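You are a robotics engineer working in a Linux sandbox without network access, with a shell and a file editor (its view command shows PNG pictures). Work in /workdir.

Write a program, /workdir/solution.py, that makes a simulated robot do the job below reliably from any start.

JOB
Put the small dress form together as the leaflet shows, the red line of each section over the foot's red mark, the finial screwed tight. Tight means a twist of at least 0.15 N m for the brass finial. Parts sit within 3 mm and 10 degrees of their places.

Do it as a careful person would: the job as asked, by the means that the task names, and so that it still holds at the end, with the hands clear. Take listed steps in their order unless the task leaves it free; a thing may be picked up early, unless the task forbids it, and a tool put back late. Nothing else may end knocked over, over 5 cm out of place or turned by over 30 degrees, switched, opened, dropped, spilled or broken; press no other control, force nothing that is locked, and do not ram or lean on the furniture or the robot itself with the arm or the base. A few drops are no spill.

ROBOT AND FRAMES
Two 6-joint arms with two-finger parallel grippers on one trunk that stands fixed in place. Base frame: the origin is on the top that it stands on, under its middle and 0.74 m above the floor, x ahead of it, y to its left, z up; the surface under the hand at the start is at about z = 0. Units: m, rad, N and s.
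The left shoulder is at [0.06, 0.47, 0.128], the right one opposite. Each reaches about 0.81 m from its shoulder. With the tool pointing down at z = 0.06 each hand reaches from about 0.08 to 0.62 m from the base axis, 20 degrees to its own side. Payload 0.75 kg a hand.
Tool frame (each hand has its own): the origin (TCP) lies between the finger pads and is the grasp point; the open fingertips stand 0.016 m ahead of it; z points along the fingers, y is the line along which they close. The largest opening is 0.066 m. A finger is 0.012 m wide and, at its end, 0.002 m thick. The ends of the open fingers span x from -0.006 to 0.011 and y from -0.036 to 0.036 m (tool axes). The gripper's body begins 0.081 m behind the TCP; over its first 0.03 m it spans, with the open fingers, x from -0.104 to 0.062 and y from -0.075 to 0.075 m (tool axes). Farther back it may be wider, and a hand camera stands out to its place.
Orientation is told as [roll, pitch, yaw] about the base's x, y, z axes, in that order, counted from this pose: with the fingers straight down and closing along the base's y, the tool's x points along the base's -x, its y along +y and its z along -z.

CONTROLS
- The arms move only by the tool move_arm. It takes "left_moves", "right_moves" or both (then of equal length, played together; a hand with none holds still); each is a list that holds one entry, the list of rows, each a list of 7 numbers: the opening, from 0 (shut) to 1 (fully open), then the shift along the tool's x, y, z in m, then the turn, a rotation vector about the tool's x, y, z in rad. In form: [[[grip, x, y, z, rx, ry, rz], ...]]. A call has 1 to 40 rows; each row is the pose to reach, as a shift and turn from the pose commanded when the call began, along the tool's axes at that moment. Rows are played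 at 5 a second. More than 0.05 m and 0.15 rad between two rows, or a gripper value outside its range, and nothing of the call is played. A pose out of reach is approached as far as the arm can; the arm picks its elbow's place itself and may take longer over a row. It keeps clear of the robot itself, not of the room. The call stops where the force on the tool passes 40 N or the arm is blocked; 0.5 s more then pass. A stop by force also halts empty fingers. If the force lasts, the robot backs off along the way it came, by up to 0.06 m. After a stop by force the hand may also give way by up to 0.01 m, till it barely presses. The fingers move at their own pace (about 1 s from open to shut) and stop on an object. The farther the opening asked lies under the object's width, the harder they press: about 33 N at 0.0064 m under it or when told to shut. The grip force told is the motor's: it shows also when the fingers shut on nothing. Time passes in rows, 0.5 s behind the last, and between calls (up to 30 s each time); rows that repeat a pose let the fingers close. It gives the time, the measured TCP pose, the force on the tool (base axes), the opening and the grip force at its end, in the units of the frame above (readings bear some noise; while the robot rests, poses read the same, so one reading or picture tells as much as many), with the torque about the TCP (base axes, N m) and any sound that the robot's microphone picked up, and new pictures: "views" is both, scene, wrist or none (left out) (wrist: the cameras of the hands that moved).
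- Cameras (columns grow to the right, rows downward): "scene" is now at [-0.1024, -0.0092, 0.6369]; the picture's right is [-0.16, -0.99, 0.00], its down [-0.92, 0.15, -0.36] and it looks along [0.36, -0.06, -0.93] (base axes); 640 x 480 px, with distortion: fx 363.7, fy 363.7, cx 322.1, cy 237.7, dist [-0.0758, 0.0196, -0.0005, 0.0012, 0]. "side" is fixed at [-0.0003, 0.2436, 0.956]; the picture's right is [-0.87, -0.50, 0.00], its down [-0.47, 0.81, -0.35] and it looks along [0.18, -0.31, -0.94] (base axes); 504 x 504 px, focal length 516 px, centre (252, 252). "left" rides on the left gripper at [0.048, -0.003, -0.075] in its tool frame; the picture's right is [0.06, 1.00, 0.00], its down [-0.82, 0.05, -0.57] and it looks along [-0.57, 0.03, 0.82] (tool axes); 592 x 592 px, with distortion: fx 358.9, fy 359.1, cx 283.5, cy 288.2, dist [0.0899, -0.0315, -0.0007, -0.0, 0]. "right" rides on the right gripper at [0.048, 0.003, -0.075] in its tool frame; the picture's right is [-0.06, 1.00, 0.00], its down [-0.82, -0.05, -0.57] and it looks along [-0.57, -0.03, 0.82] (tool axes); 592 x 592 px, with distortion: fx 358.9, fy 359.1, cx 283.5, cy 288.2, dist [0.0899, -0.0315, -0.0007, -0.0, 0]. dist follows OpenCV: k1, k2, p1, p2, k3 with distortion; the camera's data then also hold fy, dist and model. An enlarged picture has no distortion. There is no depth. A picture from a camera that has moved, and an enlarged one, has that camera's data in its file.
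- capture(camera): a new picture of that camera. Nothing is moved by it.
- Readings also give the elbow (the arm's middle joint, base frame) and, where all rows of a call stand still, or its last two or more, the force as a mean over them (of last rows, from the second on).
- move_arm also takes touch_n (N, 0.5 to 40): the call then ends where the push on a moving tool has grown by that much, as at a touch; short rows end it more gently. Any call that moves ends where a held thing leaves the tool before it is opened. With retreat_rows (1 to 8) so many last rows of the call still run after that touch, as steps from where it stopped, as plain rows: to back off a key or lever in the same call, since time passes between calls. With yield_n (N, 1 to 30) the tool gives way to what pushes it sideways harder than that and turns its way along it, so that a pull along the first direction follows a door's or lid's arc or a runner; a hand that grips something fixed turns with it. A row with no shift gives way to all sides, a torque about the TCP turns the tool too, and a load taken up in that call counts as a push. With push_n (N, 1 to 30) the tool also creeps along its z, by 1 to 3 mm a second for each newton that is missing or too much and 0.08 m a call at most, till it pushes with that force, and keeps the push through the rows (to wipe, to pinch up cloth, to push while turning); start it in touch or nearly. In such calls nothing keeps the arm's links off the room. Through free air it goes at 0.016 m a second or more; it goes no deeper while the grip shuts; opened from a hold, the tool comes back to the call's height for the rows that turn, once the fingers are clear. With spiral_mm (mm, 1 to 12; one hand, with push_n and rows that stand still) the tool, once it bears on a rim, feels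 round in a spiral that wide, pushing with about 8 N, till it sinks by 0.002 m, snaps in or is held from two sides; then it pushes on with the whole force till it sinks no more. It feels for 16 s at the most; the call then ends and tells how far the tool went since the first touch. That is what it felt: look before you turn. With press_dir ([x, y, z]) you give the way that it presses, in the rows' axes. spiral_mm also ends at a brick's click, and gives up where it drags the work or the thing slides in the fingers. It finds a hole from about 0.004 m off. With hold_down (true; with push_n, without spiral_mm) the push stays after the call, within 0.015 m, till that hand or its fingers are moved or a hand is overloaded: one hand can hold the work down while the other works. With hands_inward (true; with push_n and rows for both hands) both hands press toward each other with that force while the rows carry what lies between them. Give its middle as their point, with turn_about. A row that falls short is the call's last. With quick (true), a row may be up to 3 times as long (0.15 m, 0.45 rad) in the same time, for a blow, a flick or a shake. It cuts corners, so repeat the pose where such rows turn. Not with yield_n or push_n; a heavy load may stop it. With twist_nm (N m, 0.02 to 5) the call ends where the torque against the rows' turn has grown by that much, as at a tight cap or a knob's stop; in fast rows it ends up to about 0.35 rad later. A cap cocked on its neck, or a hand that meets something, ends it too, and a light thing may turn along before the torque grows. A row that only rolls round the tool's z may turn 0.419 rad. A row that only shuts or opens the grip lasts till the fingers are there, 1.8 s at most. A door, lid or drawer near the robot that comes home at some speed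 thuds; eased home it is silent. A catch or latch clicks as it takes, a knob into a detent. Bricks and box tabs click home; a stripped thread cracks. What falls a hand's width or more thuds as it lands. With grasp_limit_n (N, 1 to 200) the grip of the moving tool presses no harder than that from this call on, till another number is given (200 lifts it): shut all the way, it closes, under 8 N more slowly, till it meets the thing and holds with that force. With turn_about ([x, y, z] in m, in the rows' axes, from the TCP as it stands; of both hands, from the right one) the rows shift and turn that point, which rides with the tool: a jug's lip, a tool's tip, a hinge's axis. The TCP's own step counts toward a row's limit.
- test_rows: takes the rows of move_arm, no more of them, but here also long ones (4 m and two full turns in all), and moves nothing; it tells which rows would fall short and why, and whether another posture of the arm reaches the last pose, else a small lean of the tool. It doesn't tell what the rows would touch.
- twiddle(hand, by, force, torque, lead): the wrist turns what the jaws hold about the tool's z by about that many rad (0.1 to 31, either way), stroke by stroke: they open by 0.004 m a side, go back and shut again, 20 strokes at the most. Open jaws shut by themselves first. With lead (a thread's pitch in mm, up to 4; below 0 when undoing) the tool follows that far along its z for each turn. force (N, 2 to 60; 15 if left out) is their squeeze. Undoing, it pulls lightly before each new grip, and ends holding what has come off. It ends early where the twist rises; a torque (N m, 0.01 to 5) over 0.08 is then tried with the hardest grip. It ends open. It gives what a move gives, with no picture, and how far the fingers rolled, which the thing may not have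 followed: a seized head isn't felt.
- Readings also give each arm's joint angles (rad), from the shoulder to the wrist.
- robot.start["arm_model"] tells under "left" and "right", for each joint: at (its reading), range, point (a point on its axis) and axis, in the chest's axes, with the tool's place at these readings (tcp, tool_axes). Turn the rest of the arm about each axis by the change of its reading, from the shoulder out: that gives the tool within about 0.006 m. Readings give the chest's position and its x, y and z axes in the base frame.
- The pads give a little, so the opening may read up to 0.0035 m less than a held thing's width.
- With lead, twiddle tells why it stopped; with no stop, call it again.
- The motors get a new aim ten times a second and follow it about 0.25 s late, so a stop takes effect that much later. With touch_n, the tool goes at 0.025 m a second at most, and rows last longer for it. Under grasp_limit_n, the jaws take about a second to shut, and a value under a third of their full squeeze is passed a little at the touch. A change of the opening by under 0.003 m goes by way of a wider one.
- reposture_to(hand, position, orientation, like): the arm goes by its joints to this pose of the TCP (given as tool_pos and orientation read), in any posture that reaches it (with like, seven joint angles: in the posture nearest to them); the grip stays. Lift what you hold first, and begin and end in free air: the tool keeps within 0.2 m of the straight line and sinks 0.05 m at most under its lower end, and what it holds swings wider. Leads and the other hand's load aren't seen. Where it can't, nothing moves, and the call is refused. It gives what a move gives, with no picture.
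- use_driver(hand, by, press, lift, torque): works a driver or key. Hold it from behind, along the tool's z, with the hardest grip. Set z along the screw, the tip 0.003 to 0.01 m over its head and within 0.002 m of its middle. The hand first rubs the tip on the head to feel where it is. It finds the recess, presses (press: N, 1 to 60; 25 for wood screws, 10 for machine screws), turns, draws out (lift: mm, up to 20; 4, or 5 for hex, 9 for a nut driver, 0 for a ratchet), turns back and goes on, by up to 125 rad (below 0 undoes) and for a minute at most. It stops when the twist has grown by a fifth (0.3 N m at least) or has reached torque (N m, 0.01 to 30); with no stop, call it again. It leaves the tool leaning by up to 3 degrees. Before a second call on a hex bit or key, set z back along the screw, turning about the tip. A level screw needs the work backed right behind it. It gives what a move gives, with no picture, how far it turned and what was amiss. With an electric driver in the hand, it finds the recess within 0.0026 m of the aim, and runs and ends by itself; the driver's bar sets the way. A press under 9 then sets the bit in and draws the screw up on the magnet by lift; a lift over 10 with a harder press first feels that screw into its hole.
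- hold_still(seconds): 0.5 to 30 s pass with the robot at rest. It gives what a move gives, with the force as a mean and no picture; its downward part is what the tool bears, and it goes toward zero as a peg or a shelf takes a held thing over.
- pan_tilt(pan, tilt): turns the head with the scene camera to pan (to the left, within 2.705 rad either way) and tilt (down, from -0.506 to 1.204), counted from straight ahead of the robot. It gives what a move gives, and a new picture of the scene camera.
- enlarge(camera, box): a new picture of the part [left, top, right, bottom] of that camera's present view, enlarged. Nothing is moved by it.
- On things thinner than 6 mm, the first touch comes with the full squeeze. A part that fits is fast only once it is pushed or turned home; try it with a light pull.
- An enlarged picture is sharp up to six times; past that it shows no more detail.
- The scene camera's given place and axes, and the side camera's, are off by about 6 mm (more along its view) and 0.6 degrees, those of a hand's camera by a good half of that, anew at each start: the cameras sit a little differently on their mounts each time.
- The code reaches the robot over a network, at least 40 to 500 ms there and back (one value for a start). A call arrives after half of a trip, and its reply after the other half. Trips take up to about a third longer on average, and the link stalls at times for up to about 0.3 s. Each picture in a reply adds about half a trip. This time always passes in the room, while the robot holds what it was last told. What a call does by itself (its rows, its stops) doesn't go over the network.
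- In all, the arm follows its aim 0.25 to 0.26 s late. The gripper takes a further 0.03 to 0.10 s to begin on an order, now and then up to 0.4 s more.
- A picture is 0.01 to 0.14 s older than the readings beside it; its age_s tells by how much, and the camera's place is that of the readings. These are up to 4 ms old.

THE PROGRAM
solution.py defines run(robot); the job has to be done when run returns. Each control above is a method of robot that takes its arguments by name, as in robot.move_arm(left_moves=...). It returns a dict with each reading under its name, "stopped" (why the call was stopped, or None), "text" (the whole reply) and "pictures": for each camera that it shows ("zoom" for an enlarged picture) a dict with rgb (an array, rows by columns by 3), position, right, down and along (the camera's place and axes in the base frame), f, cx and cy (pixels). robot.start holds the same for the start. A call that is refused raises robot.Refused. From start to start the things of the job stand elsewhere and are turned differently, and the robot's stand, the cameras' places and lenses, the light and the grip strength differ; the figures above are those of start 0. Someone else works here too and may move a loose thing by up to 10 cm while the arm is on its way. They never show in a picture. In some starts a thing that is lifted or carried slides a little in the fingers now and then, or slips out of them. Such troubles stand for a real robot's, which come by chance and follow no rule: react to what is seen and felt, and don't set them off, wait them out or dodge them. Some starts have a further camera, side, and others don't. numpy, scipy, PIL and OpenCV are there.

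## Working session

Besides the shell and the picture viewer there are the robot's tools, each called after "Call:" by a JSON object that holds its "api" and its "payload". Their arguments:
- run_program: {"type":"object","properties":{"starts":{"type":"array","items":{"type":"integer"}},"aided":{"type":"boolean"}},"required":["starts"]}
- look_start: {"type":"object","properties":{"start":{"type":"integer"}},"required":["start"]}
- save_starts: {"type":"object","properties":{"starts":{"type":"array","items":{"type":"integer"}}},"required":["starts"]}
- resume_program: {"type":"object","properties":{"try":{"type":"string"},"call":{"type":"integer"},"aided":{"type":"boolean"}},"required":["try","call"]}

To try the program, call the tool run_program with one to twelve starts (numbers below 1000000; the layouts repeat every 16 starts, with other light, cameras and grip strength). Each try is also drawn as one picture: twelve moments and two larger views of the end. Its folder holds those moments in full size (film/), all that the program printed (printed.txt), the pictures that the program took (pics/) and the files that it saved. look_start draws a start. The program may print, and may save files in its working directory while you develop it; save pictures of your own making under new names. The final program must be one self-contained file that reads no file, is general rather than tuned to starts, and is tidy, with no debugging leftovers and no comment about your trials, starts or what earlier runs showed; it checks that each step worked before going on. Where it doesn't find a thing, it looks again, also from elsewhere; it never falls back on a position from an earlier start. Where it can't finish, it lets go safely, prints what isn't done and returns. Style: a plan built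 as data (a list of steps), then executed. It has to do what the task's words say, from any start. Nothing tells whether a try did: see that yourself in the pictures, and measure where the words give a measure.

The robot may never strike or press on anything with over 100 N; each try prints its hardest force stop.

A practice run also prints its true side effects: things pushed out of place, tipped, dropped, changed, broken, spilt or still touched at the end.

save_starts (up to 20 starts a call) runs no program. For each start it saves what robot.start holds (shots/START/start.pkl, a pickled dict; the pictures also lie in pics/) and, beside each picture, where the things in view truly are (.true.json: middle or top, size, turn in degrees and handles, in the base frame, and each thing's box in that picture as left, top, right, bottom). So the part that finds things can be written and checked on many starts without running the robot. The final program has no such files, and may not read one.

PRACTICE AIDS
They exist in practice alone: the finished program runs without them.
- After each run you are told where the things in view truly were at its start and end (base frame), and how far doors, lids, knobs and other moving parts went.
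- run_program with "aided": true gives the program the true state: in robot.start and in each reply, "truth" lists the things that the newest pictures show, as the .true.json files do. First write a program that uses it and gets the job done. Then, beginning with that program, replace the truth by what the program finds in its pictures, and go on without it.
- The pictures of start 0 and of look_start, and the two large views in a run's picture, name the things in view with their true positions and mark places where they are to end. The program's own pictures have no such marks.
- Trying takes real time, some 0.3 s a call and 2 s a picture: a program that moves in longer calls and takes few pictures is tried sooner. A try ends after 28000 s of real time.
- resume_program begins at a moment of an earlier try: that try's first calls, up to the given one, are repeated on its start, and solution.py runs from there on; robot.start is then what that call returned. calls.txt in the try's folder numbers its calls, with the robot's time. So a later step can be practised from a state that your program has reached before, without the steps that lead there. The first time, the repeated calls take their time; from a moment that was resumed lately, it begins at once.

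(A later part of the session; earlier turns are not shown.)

```bash
cd /workdir && cat src/h_hand.py src/i_room.py src/g_arm.py
```

```text
# ---------------------------------------------------------------- moving a hand

class Trouble(Exception):
    """Something didn't go as planned."""


class Servos:
    """Learns how far the joints come to rest off their aims.

    Each has a droop, a give under load and a friction, and for either direction a rest that holds only near by.
    """

    def __init__(self):
        self.terms = np.c_[[0, 0.2, 0.22, 0, 0, 0], [0, 0.12, 0.04, 0.5, 0.4, 0], [0.26, 0.75, 0.4, 0.15, 0.18, 0.33],
                           np.zeros((6, 2))] * DEG
        self.P = np.tile(np.diag([0.2, 0.08, 0.15, 0.2, 0.2]) ** 2 * DEG ** 2, (6, 1, 1))

    @staticmethod
    def factors(q, ways):
        return np.c_[np.ones(6), gravity_torques(q), -ways, (1 + ways) / 2, (1 - ways) / 2]

    def lag(self, q, ways):
        return np.sum(self.terms * self.factors(q, ways), 1)

    def travel(self, kept):
        scale = np.array([1, 1, 1, kept, kept])
        self.terms *= scale
        self.P = self.P * np.outer(scale, scale) + np.diag([0.05, 0, 0, 0.2, 0.2]) ** 2 * DEG ** 2 * (1 - kept ** 2)

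    def learn(self, q, ways, lag):
        for joint, h in enumerate(self.factors(q, ways)):
            if abs(ways[joint]) == 1:
                P = self.P[joint] + np.diag(h * [0, 0, 0, 1, 1]) * (0.1 * DEG) ** 2
                gain = P @ h / (h @ P @ h + (0.03 * DEG) ** 2)
                self.terms[joint] += gain * (lag[joint] - h @ self.terms[joint])
                self.P[joint] = P - np.outer(gain, h @ P)


def between(A, B, t):
    return nudged(A, t * twist_between(A, B))


def apart(A, B, arm=0.1):
    """How far two poses differ, in m, with a turn counted at this distance."""
    twist = twist_between(A, B)
    return np.hypot(norm(twist[:3]), arm * norm(twist[3:]))


def paced(line, pace):
    """Joint angles, a set for each row, that run along the line from rest to rest."""
    poses = [tool_pose(q) for q in line]
    steps = [max(apart(A, B, 0.28) / (0.032 * pace), abs(change).max() / 0.13, 1e-9)
             for A, B, change in zip(poses, poses[1:], np.diff(line, axis=0))]
    run = np.r_[0, np.cumsum(steps)]
    speeds = np.arange(1, int(run[-1]) + 5)
    speeds = np.minimum(np.minimum(speeds, speeds[::-1]), 3)
    return np.stack([np.interp(np.cumsum(speeds) / speeds.sum() * run[-1], run, angles) for angles in line.T], 1)


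class Hand:
    SLACK = np.r_[[0.4 * MM] * 3, [0.08 * DEG] * 3]

    def __init__(self, cell, side):
        self.cell, self.side, start, add = cell, side, cell.robot.start, cell.belief.add
        self.outward = 1 if side == "left" else -1
        self.base = pose(None, start["chest position"] + np.array(start["arm_model"][side]["point"][1]))
        self.shoulder = add(Frame(self.base), np.r_[[5 * MM] * 3, [0.6 * DEG] * 3])
        self.linkage = add(Linkage(self.shoulder), np.r_[[2.0] * 6, 0, 0.07, 0.07, 0.4, 0.4, 0.4] * DEG)
        self.tool = add(Frame(np.eye(4), self.linkage), self.SLACK)
        self.mount = inverse(self.read_pose(start)) @ told_pose(start["pictures"][side])
        self.camera = add(Frame(self.mount, self.tool), np.r_[[3.5 * MM] * 3, [0.35 * DEG] * 3])
        self.servos, self.held, self.taken_at, self.opening = Servos(), None, None, OPENING
        self.grip, self.aim, self.aim_known = 1.0, self.read_pose(start), False
        self.rest = pose(DOWN, self.base[:3, 3] + [0.27, 0, 0.15])
        self.read(start)

    def read_pose(self, reply):
        R = Rotation.from_euler("xyz", reply[f"{self.side}_orientation"]).as_matrix()
        return pose(R @ DOWN, reply[f"{self.side}_tool_pos"])

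    def read(self, reply):
        self.width, self.torque = reply[f"{self.side}_grip_width"], np.array(reply[f"{self.side}_torque"])
        read = joints_for(inverse(self.base) @ self.read_pose(reply))
        kept = np.exp(-norm(read - self.linkage.read) / 0.4)
        self.linkage.read = read
        self.linkage.nudge(0)
        self.cell.belief.fade(self.tool, kept, self.SLACK)
        self.tool.local = between(np.eye(4), self.tool.local, kept)

    @property
    def q(self):
        return self.linkage.q

    @property
    def T(self):
        return self.tool.T

    def joints(self, T):
        """The true joint angles for a true pose of the tool, or None where it is out of reach."""
        q = joints_for(inverse(self.shoulder.T) @ T @ inverse(self.tool.local))
        return q if within_range(q - self.linkage.errors[:6]) and within_range(q) else None

    def line(self, A, B, step=8 * MM):
        """The joint angles along a straight line, or None where the arm can't follow it."""
        line = [self.joints(between(A, B, t)) for t in np.linspace(0, 1, int(apart(A, B) / step) + 2)]
        if all(q is not None for q in line) and abs(np.diff(line, axis=0)).max() < 0.25 + 12 * step:
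            return np.array(line)

    def pieces(self, q, opening):
        """The shape, the pose and the margin of each piece of the arm, the fingers last."""
        links = [self.shoulder.T @ T for T in link_poses(q)]
        return ([(shape, links[link], margin) for link, shape, margin in BODY]
                + [(shape, links[3] @ pose(None, (0, side * opening / 2, 0)), 2 * MM) for side, shape in FINGERS.items()])

    def aim_for(self, q, ways):
        read = q - self.linkage.error(q)
        return self.base @ tool_pose(read - self.servos.lag(read, ways))

    def lose_aim(self):
        """After a call that chose its own end, the commanded pose can only be guessed."""
        self.aim, self.aim_known = self.aim_for(self.q, np.zeros(6)), False

    def regain_aim(self):
        if not self.aim_known:
            aim = self.aim_for(self.q, np.zeros(6))
            orientation = Rotation.from_matrix(aim[:3, :3] @ DOWN).as_euler("xyz")
            like = np.insert(self.linkage.read * [-self.outward, 1, 1, -self.outward, 1, -self.outward], 2, 0)
            self.cell.call("reposture_to", hand=self.side, position=aim[:3, 3].tolist(),
                           orientation=orientation.tolist(), like=like.tolist())
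            self.aim, self.aim_known = aim, True

    def lose_load(self):
        self.cell.belief.attach(self.held, None)
        self.held.found, self.held = False, None

    def play(self, aims, **options):
        """Sends the aims as rows. Tells whether they were cut short by the twist that was asked for."""
        for part in np.array_split(aims, (len(aims) + 39) // 40):
            rows = [[self.grip, *T[:3, 3].tolist(), *turn_of(T[:3, :3]).tolist()] for T in inverse(self.aim) @ part]
            reply = self.cell.call("move_arm", **{f"{self.side}_moves": [rows]}, **options)
            self.aim = part[-1]
            stop = reply["stopped"] or "out of reach" in reply["text"] and "unable to reach a pose"
            if stop:
                self.lose_aim()
                if "torque grew" in stop:
                    return True
                if self.held and "left the tool" in stop:
                    self.lose_load()
                raise Trouble(f"the {self.side} hand was {stop}")
        return False

    def roll_to(self, angle, advance=0.0, step=0.41, **options):
        """Rolls the tool till its last joint reads the angle, and advances it along its axis meanwhile."""
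        change = angle - joints_for(inverse(self.base) @ self.aim)[5]
        shares = np.linspace(0, 1, int(abs(change) / step) + 2)[1:]
        return self.play(np.array([self.aim @ pose(about_z(change * t), UP * advance * t) for t in shares]), **options)

    def twist(self):
        """The torque against rolling on, as the mean of the last reading and a fresh one."""
        last = self.torque
        self.cell.call("hold_still", seconds=0.5)
        return -(last + self.torque) / 2 @ self.T[:3, 2]

    def follow(self, lines, pace=1.0, free=True, **options):
        """Moves along lines of true joint angles, each joint led by its friction and at last left without strain."""
        path, ways, aims = np.vstack([paced(line, pace) for line in lines]), np.zeros(6), []
        if free:
            self.servos.travel(np.exp(-norm(path[-1] - self.q) / 0.4))
        for before, q in zip([self.q, *path], path):
            ways = np.clip(ways + (q - before) / (0.04 * DEG), -1, 1)
            aims.append(self.aim_for(q, ways))
        self.play(np.array(aims + aims[-1:] * 2 + [self.aim_for(path[-1], 0 * ways)]), **options)
        if free and self.aim_known:
            if apart(tool_pose(self.q), tool_pose(path[-1])) > 9 * MM:
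                self.lose_aim()
                raise Trouble(f"the {self.side} hand is held up")
            self.servos.learn(self.linkage.read, ways, self.linkage.read - joints_for(inverse(self.base) @ aims[-1]))

    def glide(self, T, pace=0.4, **options):
        """Moves straight to the pose."""
        goal, line = self.joints(T), self.line(self.T, T)
        if goal is None:
            raise Trouble(f"the {self.side} hand can't reach that far")
        if line is None and apart(self.T, T) > 30 * MM:
            raise Trouble(f"the {self.side} hand can't go straight there")
        self.follow([np.linspace(self.q, goal, 4) if line is None else line], pace, **options)

    def settle(self, T, within, tries, spot=(0, 0, 0), weights=1.0):
        """Moves straight to the pose, and again till the readings put a spot of the tool that near its place."""
        for _ in range(tries):
            miss = twist_between(self.T @ pose(None, spot), T @ pose(None, spot))
            if np.hypot(norm(miss[:3] * weights), 0.06 * norm(miss[3:])) > within:
                self.glide(T)

    def open_to(self, width):
        self.grip, self.opening = float(np.clip(width / OPENING, 0, 1)), width or self.opening
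        self.play(np.array([self.aim] * 3))


# ---------------------------------------------------------------- keeping clear

LEVERS = np.array([0.45, 0.45, 0.4, 0.15, 0.22, 0.12])  # about how far each joint moves the hand, in m a rad


def strain(q):
    """A cost that grows as joints near their ends or the arm nears a singular posture."""
    if q is None:
        return np.inf
    return np.sum(np.exp((LOWEST - q) / 0.2) + np.exp((q - HIGHEST) / 0.1))


class Room:
    """Everything that one hand has to keep off. Poses, by name, may stand in for those of things; None leaves one out."""
    FAR = 38 * MM

    def __init__(self, cell, hand, **poses):
        self.hand, self.cell = hand, cell
        solids = [(t.shape, poses.get(t.name, t.T)) for t in cell.found() if "board" not in t.name and t is not hand.held]
        solids += cell.fixtures()
        solids += [piece[:2] for other in cell.hands if other is not hand for piece in other.pieces(other.q, other.width)]
        clouds = [apply(T, shape.cloud) for shape, T in solids if T is not None]
        self.tree = cKDTree(np.vstack(clouds + [cell.clutter]), balanced_tree=False, compact_nodes=False)

    def distance(self, X, margin):
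        return self.tree.query(X, distance_upper_bound=self.FAR + margin)[0].min() - margin

    def height(self, X):
        X = X[X[:, 2] < 2 * self.FAR]
        return (X[:, 2] - self.cell.floor(X, 2 * MM)).min(initial=np.inf)

    def gap(self, q, opening, load=None, grasping=False, needed=-np.inf):
        """How much more than they must the arm and its load keep off everything, or any value under what is needed."""
        pieces = self.hand.pieces(q, opening)
        if load:
            pieces.append((load.shape, self.hand.shoulder.T @ tool_pose(q) @ load.local, 2 * MM))
        gap, clouds = self.FAR, []
        for shape, T, margin in reversed(pieces):
            X = apply(T, shape.cloud[::len(shape.cloud) // 1500 + 1])
            if grasping and shape in FINGERS.values():
                gap = min(gap, 2 * self.distance(X, margin) if self.height(X) > 0.7 * MM else -1.0)
            else:
                gap = min(gap, self.distance(X, margin), self.height(X) - margin)
            if gap < needed:
                return gap
            clouds.append(X)
        hand = np.vstack(clouds[:-3])[::5]
        folded = any(solid.depth(apply(inverse(T), hand)).max() > -margin
                     for shape, T, margin in pieces[:2] for solid in shape.solids)
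        return -1.0 if folded else gap

    def gap_along(self, A, B, opening):
        line = self.hand.line(A, B, 18 * MM + apart(A, B) / 20)
        gap = -1.0 if line is None else self.FAR
        for q in [] if line is None else line:
            if gap > 0:
                gap = min(gap, self.gap(q, opening, grasping=True, needed=0))
        return gap

    def standoff(self, T, opening):
        """The gap that is kept on the way between the tool's pose and the best place to come from, and that place."""
        back = unit(np.cross(T[:3, 1], UP))
        back *= np.sign(back @ (T[:3, 0] * 0.1 - T[:3, 2]))
        best = (-1.0, T)
        for rank, way in enumerate([-T[:3, 2] * 55 * MM, UP * 60 * MM, back * 50 * MM + UP * 8 * MM]):
            if best[0] < 5 * MM:
                gap = self.gap_along(T, shifted(T, way), opening) * 0.7 ** rank
                best = max(best, (gap, shifted(T, way)), key=lambda option: option[0])
        return best

    def route(self, goal, opening, load, margin):
        """Lines of joint angles to the goal that keep the margin, or at need half of it, except near their ends."""
        hand, random, share = self.hand, self.cell.random, 1.0
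        ends = [(q, self.gap(q, opening, load) - 2 * MM) for q in (hand.q, goal)]

        def free(q):
            needed = min(margin, *(gap + 0.12 * norm((q - end) * LEVERS) for end, gap in ends))
            needed = min(needed, share * needed)
            return self.gap(q, opening, load, needed=needed) > needed

        def steps(a, b):
            return np.linspace(a, b, int(norm((a - b) * LEVERS) / (6 * MM + share * margin / 2)) + 2)[1:]

        def grow(tree, target):
            """Extends the nearest branch toward the target while that is free, and returns it."""
            branch = tree[norm(([branch[-1] for branch in tree] - target) * LEVERS).argmin()]
            for q in itertools.takewhile(free, steps(branch[-1], target)):
                branch = [*branch, q]
                tree.append(branch)
            return branch

        trees, beacons = ([[hand.q]], [[goal]]), np.array([hand.q, goal, hand.joints(hand.rest)])
        for trial in range(500):
            side, spread = trial % 2, min(0.004 * trial, 0.12) * random.random() / LEVERS
            around = (random.dirichlet([1, 1, 0.6]) @ beacons if random.random() < 0.4
                      else trees[side][random.integers(len(trees[side]))][-1])
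            one = grow(trees[side], np.clip(around + random.normal(0, spread), LOWEST + 0.1, HIGHEST - 0.1)
                       if trial else goal)
            other = grow(trees[1 - side], one[-1])
            if np.allclose(one[-1], other[-1]):
                way, lines = (one + other[-2::-1])[::1 - 2 * side], []
                while len(way) > 1:
                    last = next(k for k in range(len(way) - 1, 0, -1)
                                if k == 1 or all(map(free, random.permutation(steps(way[0], way[k])))))
                    lines, way = [*lines, np.linspace(way[0], way[last], 25)], way[last:]
                return lines
            share = max(0.5, share - 0.002)
        raise Trouble(f"the {hand.side} hand has no free way")


# ---------------------------------------------------------------- the arm's joints and body
# Joint angles are the same for both arms here, and poses count from the shoulder.

UPPER_ARM, ELBOW_BEND, FOREARM, WRIST_TO_TCP = np.hypot(0.3, 0.06), np.arctan2(0.06, 0.3), 0.3, 0.1998
LOWEST = np.array([-2.6, -1.7, 0.45, -2.9, 0.2, -2.9])
HIGHEST = np.array([2.6, 1.17, 3.05, 2.9, 2.16, 2.9])
OPENING = 0.066
DOWN = np.diag([-1.0, 1.0, -1.0])


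def link_poses(q):
    """The poses of the upper arm, the forearm, the wrist and the tool."""
    upper = about_z(q[0]) @ about_y(q[1])
    fore = upper @ about_y(q[2])
    wrist = fore @ about_z(q[3]) @ about_y(q[4])
    elbow = upper @ [0.06, 0, 0.3]
    centre = elbow + fore[:, 2] * FOREARM
    return (pose(upper), pose(fore, elbow), pose(wrist, centre),
            pose(wrist @ about_z(q[5]), centre + wrist[:, 2] * WRIST_TO_TCP))


def tool_pose(q):
    return link_poses(q)[3]


def joints_for(T):
    """The joint angles that reach the pose, or come nearest, with the elbow up and the wrist bent forward."""
    centre = T[:3, 3] - T[:3, 2] * WRIST_TO_TCP
    span = np.clip(norm(centre), 0.05, UPPER_ARM + FOREARM - 1e-9)
    raised = np.arccos((UPPER_ARM ** 2 + span ** 2 - FOREARM ** 2) / (2 * UPPER_ARM * span))
    bent = np.arccos((span ** 2 - UPPER_ARM ** 2 - FOREARM ** 2) / (2 * UPPER_ARM * FOREARM))
    q0, q1, q2 = heading(centre), angle_between(centre, UP) - raised - ELBOW_BEND, bent + ELBOW_BEND
    M = (about_z(q0) @ about_y(q1 + q2)).T @ T[:3, :3]
    return np.array([q0, q1, q2, heading(M[:, 2]), np.arccos(np.clip(M[2, 2], -1, 1)), np.arctan2(M[2, 1], -M[2, 0])])


def within_range(q):
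    return bool(np.all(q > LOWEST) and np.all(q < HIGHEST))


def joint_axes(q):
    """Each joint's axis and a point on it."""
    upper, fore, wrist, _ = link_poses(q)
    return (np.array([UP, upper[:3, 1], upper[:3, 1], fore[:3, 2], wrist[:3, 1], wrist[:3, 2]]),
            np.array([upper[:3, 3]] * 2 + [fore[:3, 3]] + [wrist[:3, 3]] * 3))


def gravity_torques(q):
    upper, fore, wrist, tool = link_poses(q)
    masses = [(0.8, 1, apply(upper, [0.04, 0, 0.195])), (0.32, 2, apply(fore, [0, 0, 0.105])),
              (0.41, 3, apply(fore, [0, 0, 0.24])), (0.12, 4, apply(wrist, [0, 0, 0.045])),
              (0.65, 5, apply(tool, [-0.018, 0, -0.095]))]
    axes, points = joint_axes(q)
    return sum(-9.81 * kg * np.sum(np.cross(UP, axes) * (at - points), 1) * (np.arange(6) <= last)
               for kg, last, at in masses)


class Linkage(Frame):
    """The tool as seen from the shoulder. Its unknowns are each joint's zero error and its give under load."""
    size = 12

    def __init__(self, shoulder):
        super().__init__(np.eye(4), shoulder)
        self.errors, self.read, self.q = np.zeros(12), np.zeros(6), np.zeros(6)

    def error(self, q):
        return self.errors[:6] + self.errors[6:] * gravity_torques(q)

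    def nudge(self, step):
        self.errors = self.errors + step
        self.q = self.read + self.error(self.read)
        self.local = tool_pose(self.q)

    def slopes(self):
        axes, points = joint_axes(self.q)
        J = np.kron(np.eye(2), self.parent.T[:3, :3]) @ np.c_[np.cross(axes, self.local[:3, 3] - points), axes].T
        return np.c_[J, J * gravity_torques(self.read)]


def block(x, y, z):
    return Prism([(end, *x, *y) for end in z])


def pointing(azimuth, tilt):
    """The tool's axes when it leans from straight down toward the azimuth, its camera underneath."""
    return about_z(azimuth) @ about_y(-tilt) @ DOWN


# The link that each piece rides on, its shape, and how far it keeps off things when it has to come close.
BODY = [
    (0, Shape([block((-25, 25), (-50, 50), (90, 300)), block((0, 85), (-50, 50), (275, 325))], spacing=30 * MM), 15 * MM),
    (1, Shape([block((-25, 25), (-42, 42), (-20, 90)), block((-22, 22), (-28, 28), (90, 320))], spacing=22 * MM), 12 * MM),
    (2, Shape([block((-45, 22), (-30, 30), (-15, 70))], spacing=18 * MM), 10 * MM),
    (3, Shape([block((-22, 22), (-75, 75), (-100, -81)), block((-45, 25), (-25, 25), (-135, -100)),
               block((-108, -45), (-25, 25), (-143, -103)), block((22, 62), (-18, 18), (-105, -78))],
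              spacing=8 * MM), 6 * MM),
]
FINGERS = {side: Shape([Prism([(z, x0, x1, *sorted((0, side * thick))) for z, x0, x1, thick in
                               [(-81, -28, 30, 30), (-50, -28, 30, 24), (16, -6, 9, 2.5)]])], spacing=5 * MM)
           for side in (-1, 1)}
# What the robot keeps its own arms off: each pedestal, from its shoulder, and the head's mast.
PEDESTAL = Shape([Lathe([(-128, 107), (-36, 105)], power=2.7), Lathe([(-36, 66), (25, 54)])], spacing=4 * MM)
MAST = Shape([Lathe([(0, 60), (16, 60)]), block((-42, 42), (-42, 42), (0, 58)),
              Prism([(40, -42, 22, -29, 29), (600, -182, -118, -29, 29)])], spacing=6 * MM)
```

```bash
cd /workdir && cat src/j_cell.py src/c_things.py src/bb_belief.py
```

```text
# ---------------------------------------------------------------- the robot and what it knows of the table

class Cell:
    def __init__(self, robot):
        self.robot, self.belief, self.random = robot, Belief(), np.random.default_rng(0)
        self.things = {name: self.belief.add(Thing(name)) for name in LOOKS}
        self.foot, self.pole = self.things["foot"], self.things["pole"]
        self.hands = [Hand(self, side) for side in ("left", "right")]
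        self.head = self.belief.add(Frame(np.eye(4)))
        self.scene = self.belief.add(Frame(np.eye(4), self.head), np.r_[[7 * MM] * 3, [0.7 * DEG] * 3])
        self.lens, self.rests, self.clutter = None, None, np.zeros((0, 3))

    def call(self, control, **arguments):
        try:
            reply = getattr(self.robot, control)(**arguments)
        except self.robot.Refused as refusal:
            raise Trouble(f"{control} was refused: {refusal}") from refusal
        if "left_tool_pos" in reply:
            for hand in self.hands:
                hand.read(reply)
        return reply

    def found(self):
        return [thing for thing in self.things.values() if thing.found]

    def riding_on(self, thing):
        """The thing and all that has been put on it."""
        return [thing] + [rider for other in self.found() if other.parent is thing for rider in self.riding_on(other)]

    def fixtures(self):
        """The shapes and poses of the robot's own posts and of the pole's rests."""
        rests = [] if self.rests is None else [(RESTS, self.things["pole board"].T @ self.rests)]
        return [(MAST, np.eye(4)), *rests] + [(PEDESTAL, hand.base) for hand in self.hands]

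    def floor(self, X, grown=0.0):
        """The height of the table or of a board under each point."""
        z = np.zeros(len(X))
        for board in self.found():
            if "board" in board.name:
                z[np.all(abs(apply(inverse(board.T), X)[:, :2]) < board.shape.box[1, :2] + grown, 1)] = board.shape.height
        return z

    def flat_under(self, X):
        """The height of the floor under these points, or None if a board's edge runs there."""
        low, high = self.floor(X, -3 * MM).min(), self.floor(X, 3 * MM).max()
        return low if low == high else None

    def hiders(self, view, thing=None):
        things = [(t.shape, t.T, 0.7 * MM) for t in self.found() if t is not thing and "board" not in t.name]
        arms = [(shape, T, margin + 2 * MM) for hand in self.hands
                for shape, T, margin in hand.pieces(hand.q, hand.width)[-2 if view.camera is hand.camera else 0:]]
        return things + arms + [(shape, T, MM) for shape, T in self.fixtures()]

    # pictures

    def aim_head(self):
        self.lens = self.call("pan_tilt", pan=0.0, tilt=1.1)["pictures"]["scene"]
        self.head.local = told_pose(self.lens)
        return View(self.lens, self.scene)

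    def enlarged(self, corners):
        """The scene camera's picture between two corners, given as slopes to its axis."""
        bent = corners * (1 + self.lens["dist"][0] * np.sum(corners ** 2, 1))[:, None]
        box = bent * self.lens["f"] + [self.lens["cx"], self.lens["cy"]]
        size = np.array(self.lens["rgb"].shape[1::-1])
        box = np.clip(box + np.maximum(-box[0], 0) - np.maximum(box[1] - size, 0), 0, size)
        picture = self.call("enlarge", camera="scene", box=box.ravel().astype(int).tolist())["pictures"]["zoom"]
        self.head.local = told_pose(picture)
        return picture

    def overview(self, columns, rows):
        """The table as the scene camera shows it, put together from so many enlarged pictures."""
        u, v = np.linspace(-0.78, 0.78, columns + 1), np.linspace(-0.3, 0.48, rows + 1)
        tiles = [self.enlarged(np.array([[u[i] - 0.02, v[k] - 0.015], [u[i + 1] + 0.02, v[k + 1] + 0.015]]))
                 for k in range(rows) for i in range(columns)]
        return View(stitched(tiles), self.scene)

    def close_up(self, *points):
        Y = apply(inverse(self.scene.T), np.array(points))
        slopes = Y[:, :2] / Y[:, 2:]
        half = np.array([4, 3]) * max(0.037, *((np.ptp(slopes, axis=0) + 0.16) / [8, 6]))
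        return View(self.enlarged((slopes.min(0) + slopes.max(0)) / 2 + [-half, half]), self.scene)

    def capture(self, hand):
        return View(self.call("capture", camera=hand.side)["pictures"][hand.side], hand.camera)

    # what pictures tell

    def measure(self, view, thing, hiders, starts, extra=0.0):
        """The best fit of the thing from these starts, if it is a likely one. The extra covariance allows it more."""
        shape, prior = thing.shape, thing.T
        covariance, best = self.belief.covariance(thing, view.camera) + extra, None
        for T in starts:
            trace = view.trace(shape, T, hiders)
            if len(trace) >= 15:
                spot, extent = trace[:, 0].mean(0), norm(trace[:, 0].std(0))
                blur = (0.8 if "board" in thing.name else 0.25) * MM
                misfit, doubt = scatter(T, blur, blur / extent, T @ pose(None, spot)), widest(covariance, T[:3, :3] @ spot)
                if doubt * view.scale(apply(T, spot)) > 2:
                    T, _ = view.slide(T, trace, min(3 * doubt, 0.1), 0.7 * MM + doubt / 12,
                                      patches(view, thing, T) if doubt > 8 * MM else ())
                fit = view.fit(shape, T, prior, covariance + misfit, hiders, (8, 5, 3, 2, 1.3, 1.3)[2 * (doubt < MM):])
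                miss, soften = twist_between(prior, fit.T), np.linalg.inv(np.eye(6) + fit.weight @ misfit)
                likely = fit.count >= 15 and miss @ np.linalg.solve(covariance + misfit, miss) < 40
                if likely and fit.share > (best.share if best else 0.45):
                    best = Sighting(fit.T, soften @ fit.weight, soften @ fit.pull, fit.share, fit.count)
        return best

    def sight(self, view, thing, upset=None):
        """Measures the thing where it is believed to be. Tells whether it is there, or None if it isn't in sight.

        An upset, as the arguments of scatter, is how far it may be off after all. It counts if it fits clearly better.
        """
        T, hiders = thing.T, self.hiders(view, thing)
        best = self.measure(view, thing, hiders, [T])
        if upset and not (best and best.share > 0.8):
            _, tilts, about = upset
            steps = [k for k in itertools.product(*(range(-2, 3) if t > 8 * DEG else [0] for t in tilts)) if norm(k) <= 2]
            starts = [about @ pose(turn(tilts * k)) @ inverse(about) @ T for k in steps]
            other = self.measure(view, thing, hiders, starts, scatter(T, *upset))
            if other and other.share > (best.share + 0.08 if best else 0.5):
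                best = other
                self.belief.loosen(thing, *upset)
        if not best:
            shown, whole = (len(view.trace(thing.shape, T, some)) for some in (hiders, ()))
            return False if view.inside(view.project(thing.middle)) and shown > max(15, 0.4 * whole) else None
        self.belief.fuse(thing, view.camera, best.T, best.weight, best.pull)
        if len(thing.shape.red):
            self.check_front(view, thing, hiders)
        return True

    def check_front(self, view, thing, hiders):
        """Adds up the evidence for the side that the red line is on, and turns the thing round if it is against."""
        turned = thing.T @ HALF_TURN
        thing.front += red_vote(view, thing.shape, thing.T, hiders) - red_vote(view, thing.shape, turned, hiders)
        if thing.front < -10 and not any(other.parent is thing for other in self.things.values()):
            thing.local, thing.front = thing.local @ HALF_TURN, -thing.front
            self.belief.fade(thing, 0)
            self.belief.loosen(thing, 4 * MM, 4 * DEG, pose(None, thing.middle))
            self.sight(view, thing)

    def look(self, view, things):
        """Measures all these things that the picture shows, and returns those that are missing from it."""
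        return [thing for thing in things if thing.name != "leaflet" and self.sight(view, thing) is False]

    def place(self, view, thing, T):
        """Starts afresh with the thing lying where the picture shows it."""
        self.belief.put(thing, T)
        self.belief.loosen(thing, 20 * MM, 10 * DEG, pose(None, thing.middle))
        sighting = view.fit(thing.shape, T, T, self.belief.covariance(thing, view.camera), self.hiders(view, thing), (2, 1.3))
        misfit = scatter(T, *((0.01, 0.1) if thing.name == "leaflet" else (0.5 * MM, 2 * DEG)), T)
        self.belief.fuse(thing, view.camera, sighting.T, np.linalg.solve(np.eye(6) + sighting.weight @ misfit, sighting.weight))
        thing.found = True

    def ground(self, *things):
        """Takes in that things rest on the floor, and that those which stand where it is even stand level."""
        for thing in sorted(things, key=lambda thing: thing.name not in FLAT):
            if thing.found and thing is not self.pole:
                T, X = thing.T, apply(thing.T, thing.shape.cloud)
                z = 0.0 if thing.name in FLAT else self.flat_under(X[thing.shape.cloud[:, 2] < MM])
                if z is not None and angle_between(T[:3, 2], UP) < 15 * DEG:
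                    self.belief.pin(thing, None, pose(swing(T[:3, 2], UP) @ T[:3, :3], [*T[:2, 3], z]),
                                    [1, 1, 0.3 * MM], [0.3 * DEG, 0.3 * DEG, 10], pose(None, T[:3, 3]))
                else:
                    self.belief.pin(thing, None, shifted(T, -UP * (X[:, 2] - self.floor(X)).min()),
                                    [1, 1, 4 * MM], 10, pose(None, thing.middle))

    def slack(self, view):
        """The covariance that the camera's error adds to a pose."""
        covariance = self.belief.covariance(view.camera)
        return lambda T: lever(T[:3, 3] - view.eye) @ covariance @ lever(T[:3, 3] - view.eye).T

    def options(self, view, thing):
        """Likeness, pose and middle of the thing wherever it may be and no other thing is."""
        if thing not in view.maps:
            view.maps[thing] = [(score, T, apply(T, thing.shape.middle))
                                for score, T in candidates(view, thing, self.hiders(view, thing), self.slack(view))]
        taken = [other.middle for other in self.found() if other.looks is thing.looks]
        return [option for option in view.maps[thing] if all(norm((option[2] - at)[:2]) > 22 * MM for at in taken)]

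    def best_option(self, view, thing):
        """The likeliest pose that leaves the lost things which look like this one their own places."""
        rivals = [self.options(view, other) for other in self.things.values()
                  if other.looks is thing.looks and other is not thing and not other.found]

        def merit(option):
            return option[0] + sum(max([0.45] + [score for score, _, at in rival if norm((at - option[2])[:2]) > 22 * MM])
                                   for rival in rivals)

        return max(self.options(view, thing), key=merit, default=(0.0, None))[:2]

    def find(self, view, thing):
        """Searches the picture for the thing; a small or doubtful one is looked at again from close up."""
        thing.found, thing.front = False, 0.0
        score, T = self.best_option(view, thing)
        if score > 0.3 and view.camera is self.scene and thing.name not in (*FLAT, "pole"):
            if score < 0.8 or not len(thing.shape.red):
                middle = apply(T, thing.shape.middle)
                view = self.close_up(middle)
                near = [option[:2] for option in self.options(view, thing) if norm((option[2] - middle)[:2]) < 30 * MM]
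                score, T = max([refined(view, thing, T, self.hiders(view, thing), self.slack(view)), *near],
                               key=lambda option: option[0])
        if score > (0.25 if thing.name == "leaflet" else 0.5):
            self.place(view, thing, T)
            if score < 0.8 and thing.name not in (*FLAT, "pole"):
                self.sight(view, thing, leaning(thing))

    def find_clutter(self, view):
        """Notes large coloured patches that are none of the things, as heaps to keep off."""
        step = 8 * MM
        grid = np.stack(np.meshgrid(np.arange(0, 0.66, step), np.arange(-0.66, 0.66, step), [0.01]), -1)[:, :, 0]
        pixels = view.project(grid)
        coloured = (norm(view.sample(view.shades, pixels)[..., 1:]) > 0.25) & view.inside(pixels)
        coloured &= self.floor(grid.reshape(-1, 3), 15 * MM).reshape(coloured.shape) == 0
        heaps = cv2.morphologyEx(coloured.astype(np.uint8), cv2.MORPH_OPEN, np.ones((9, 9), np.uint8))
        near = cv2.dilate(heaps, np.ones((11, 11), np.uint8))
        spots = grid[(near > 0) & coloured]
        spots = spots[in_sight(spots, view.eye, self.hiders(view))]
        self.clutter = np.vstack([spots + UP * rise for rise in (0, 0.015, 0.03)])


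# ---------------------------------------------------------------- the things on the table
# Each has z up its axis from its underside, and its front (the red line) toward -y.

def bored(rings, sharp=(), power=2.0, red=0.0, floor=None):
    top = rings[-1][0]
    mouth = [(0, 7.9), (1.5, 6.4)] if floor is None else [(floor, 6.4)]
    return Shape([Lathe(rings, sharp, power)], Prism([*mouth, (top - 1.5, 6.4), (top, 7.9)], hollow=True), red)


SHAPES = {
    "foot": bored([(0, 57.7), (7.8, 58), (12, 55.1), (15.7, 38.1), (21.6, 21.8), (25.9, 17.9), (40, 18)],
                  sharp=(1, 2, 5), red=0.1, floor=12),
    "pole": Shape([Prism([(0, 4.5), (3, 6), (258.2, 6), (261.8, 3.1)]), Lathe([(30, 17), (34, 17)]),
                   Lathe([(261.8, 2.9), (272.3, 2.9)])]),
    "column": bored([(0, 16), (3.8, 16), (7, 12.5), (12, 14.2), (18, 14.8), (24, 14.3), (29, 12.2), (32, 16), (36, 16)],
                    sharp=(1, 2, 6, 7)),
    "hip": bored([(0, 43.1, 26.7, 28.1), (9.9, 43.2, 26.5, 28.8), (19.8, 43.2, 26.5, 29), (29.7, 42, 26.2, 25.4),
                  (39.5, 39.4, 25.5, 23.3), (50, 35.1, 24.1, 23.6)], power=2.34, red=0.09),
    "waist": bored([(0, 35.1, 24.1, 23.5), (8.9, 31.6, 22.7, 19.8), (18.8, 29.6, 21.9, 19.9), (29.7, 31, 22.6, 20.7),
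                    (42, 34.1, 24.9, 22.1)], power=2.34, red=0.09),
    "bust": bored([(0, 34.1, 24.9, 22), (9.9, 36, 29.1, 22.6), (21.8, 37.4, 32, 23.4), (33.6, 39, 30.3, 23.6),
                   (44.5, 41.5, 25.3, 22.7), (52.4, 45.1, 21, 19.7), (57.4, 44.4, 18.5, 18.2), (62.3, 39.5, 16.5, 16.7),
                   (66.3, 31.6, 15.3, 15.6), (71, 16.9, 14, 14.6)], power=2.34, red=0.09),
    "neck": bored([(0, 13.5), (10, 12.6), (20, 13.6)]),
    "plate": bored([(0, 15), (0.8, 15.9), (8, 16), (9, 15)], sharp=(1, 2)),
    "finial": Shape([Lathe([(0, 9.7), (3, 10), (5.3, 8.1), (9, 11.4), (13, 13.4), (17, 13.1), (20, 13.2), (23, 10.3),
                            (26, 6), (30.4, 2.3)], sharp=(1, 2))]),
    "section board": Shape([Prism([(0.3, -95, 95, -135, 135), (7.8, -95, 95, -135, 135)])], spacing=4 * MM),
    "pole board": Shape([Prism([(0.3, -85, 85, -145, 145), (7.8, -85, 85, -145, 145)])], spacing=4 * MM),
    "leaflet": Shape([Prism([(0, -210, 210, -95, -94), (265, -210, 210, 52, 53)])], spacing=8 * MM),
}
RESTS = Shape([Prism([(z + end, -20, 20, -20, -6) for end in (-6, 6)]) for z in (78.5, 214.5)])  # in the pole's frame

# Brightness, redness and yellowness as logarithms relative to the table's: lowest and highest.
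COLOURS = {
    "black": ((-2.0, -0.14, -0.13), (-0.35, 0.04, 0.05)),
    "wood": ((-0.4, 0.12, 0.18), (0.5, 0.25, 0.34)),
    "canvas": ((-0.55, -0.01, 0.065), (0.45, 0.09, 0.17)),
    "dark wood": ((-1.2, 0.14, 0.06), (-0.3, 0.45, 0.33)),
    "brass": ((-1.0, 0.13, 0.38), (0.4, 0.4, 1.5)),
    "red": ((-1.2, 0.5, -0.2), (0.3, 2.0, 0.3)),
    "paper": ((0.25, -0.06, -0.14), (1.2, 0.06, 0.06)),
    "steel": ((-0.7, -0.08, -0.1), (0.8, 0.05, 0.04)),
}


@dataclass
class Looks:
    """The colour that marks a thing and all that it shows, the tilts it can rest in and its turns to try (degrees)."""
    mark: str
    colours: tuple
    tilts: tuple
    turns: range


BOARD = Looks("wood", ("wood", "canvas"), (0,), range(0, 180, 2))
SECTION = Looks("canvas", ("canvas", "wood", "red", "black"), (0, 90, -90, 180), range(0, 360, 18))
TURNED_WOOD = Looks("dark wood", ("dark wood", "black"), (0, 90), range(0, 180, 18))
LOOKS = {
    "foot": Looks("black", ("black", "red"), (0,), range(0, 360, 10)),
    "pole": Looks("brass", ("steel", "brass"), (90,), range(0, 360, 2)),
    "bust": SECTION, "hip": SECTION, "waist": SECTION, "column": TURNED_WOOD, "plate": TURNED_WOOD,
    "finial": Looks("brass", ("brass",), (0, 76, 139), range(0, 360, 24)),
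    "neck": Looks("canvas", ("canvas", "wood", "black"), (0, 90), range(0, 180, 18)),
    "section board": BOARD, "pole board": BOARD,
    "leaflet": Looks("paper", ("paper",), (0,), range(-150, -30, 3)),
}
FLAT = ("foot", "section board", "pole board", "leaflet")
TABLE = np.array([[-0.07, -0.55], [0.66, 0.55]])


class Thing(Frame):
    def __init__(self, name):
        super().__init__(np.eye(4))
        self.name, self.shape, self.looks = name, SHAPES[name], LOOKS[name]
        self.found, self.front, self.failed = False, 0.0, []

    @property
    def middle(self):
        return apply(self.T, self.shape.middle)


# ---------------------------------------------------------------- what is believed of all poses

class Frame:
    """A pose that rides on its parent's. Its unknowns are a twist in its own axes."""
    size = 6

    def __init__(self, local, parent=None):
        self.local, self.parent = local, parent

    @property
    def T(self):
        return self.local if self.parent is None else self.parent.T @ self.local

    def slopes(self):
        return np.kron(np.eye(2), self.T[:3, :3])

    def nudge(self, step):
        self.local = self.local @ pose(turn(step[3:]), step[:3])


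class Belief:
    """A Kalman filter over the errors of the arms and cameras and the poses of the things."""

    def __init__(self):
        self.slots, self.P = {}, np.zeros((0, 0))

    def add(self, frame, spreads=0.0):
        self.slots[frame] = slice(len(self.P), len(self.P) + frame.size)
        self.P = np.pad(self.P, (0, frame.size))
        self.fade(frame, 0, spreads)
        return frame

    def slopes(self, frame, seen_from=None):
        """How the frame's twist, or its twist relative to another frame, changes with the unknowns."""
        J, origin = np.zeros((6, len(self.P))), frame.T[:3, 3]
        for link, sign in ((frame, 1), (seen_from, -1)):
            while link:
                J[:, self.slots[link]] += sign * lever(origin - link.T[:3, 3]) @ link.slopes()
                link = link.parent
        return J

    def covariance(self, frame, seen_from=None):
        J = self.slopes(frame, seen_from)
        return J @ self.P @ J.T

    def doubt(self, frame, seen_from, point):
        """The largest spread, in m, of a point of the frame relative to the other frame."""
        return widest(self.covariance(frame, seen_from), frame.T[:3, :3] @ point)

    def loosen(self, frame, shift, tilt, about):
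        own = frame.slopes()
        self.P[self.slots[frame], self.slots[frame]] += own.T @ scatter(frame.T, shift, tilt, about) @ own

    def fade(self, frame, kept, spreads=0.0):
        """Lets what is known of the frame give way to fresh errors of these spreads."""
        slot = self.slots[frame]
        self.P[slot] *= kept
        self.P[:, slot] *= kept
        self.P[slot, slot] += np.eye(frame.size) * np.square(spreads) * (1 - kept ** 2)

    def put(self, frame, T, parent=None):
        """Forgets what was known of the frame, and sets its pose."""
        self.fade(frame, 0)
        frame.parent, frame.local = parent, T if parent is None else inverse(parent.T) @ T

    def attach(self, frame, parent):
        """Lets the frame ride on another parent from now on."""
        F, T = np.eye(len(self.P)), frame.T
        F[self.slots[frame]] = frame.slopes().T @ self.slopes(frame, parent)
        self.P = F @ self.P @ F.T
        frame.parent, frame.local = parent, T if parent is None else inverse(parent.T) @ T

    def fuse(self, frame, seen_from, T, weight, pull=0.0):
        """Takes in that the frame lies at T, or a pull away, were the other frame right. The weight may be singular."""
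        relative = T if seen_from is None else inverse(seen_from.T) @ T
        moved = np.zeros(len(self.P))
        for _ in range(3):
            J = self.slopes(frame, seen_from)
            gain = self.P @ J.T @ np.linalg.inv(np.eye(6) + weight @ J @ self.P @ J.T)
            miss = twist_between(frame.T, relative if seen_from is None else seen_from.T @ relative)
            step = gain @ (weight @ (miss + J @ moved) + pull) - moved
            for link, slot in self.slots.items():
                link.nudge(step[slot])
            moved += step
        self.P = self.P - gain @ weight @ J @ self.P
        self.P = (self.P + self.P.T) / 2

    def pin(self, frame, seen_from, T, shift, tilt, about):
        """Takes in that the frame lies at T, to within these spreads along and about the axes of another pose."""
        G = np.linalg.inv(lever(frame.T[:3, 3] - about[:3, 3]) @ np.kron(np.eye(2), about[:3, :3]))
        self.fuse(frame, seen_from, T, G.T / np.r_[np.broadcast_to(shift, 3), np.broadcast_to(tilt, 3)] ** 2 @ G)
```

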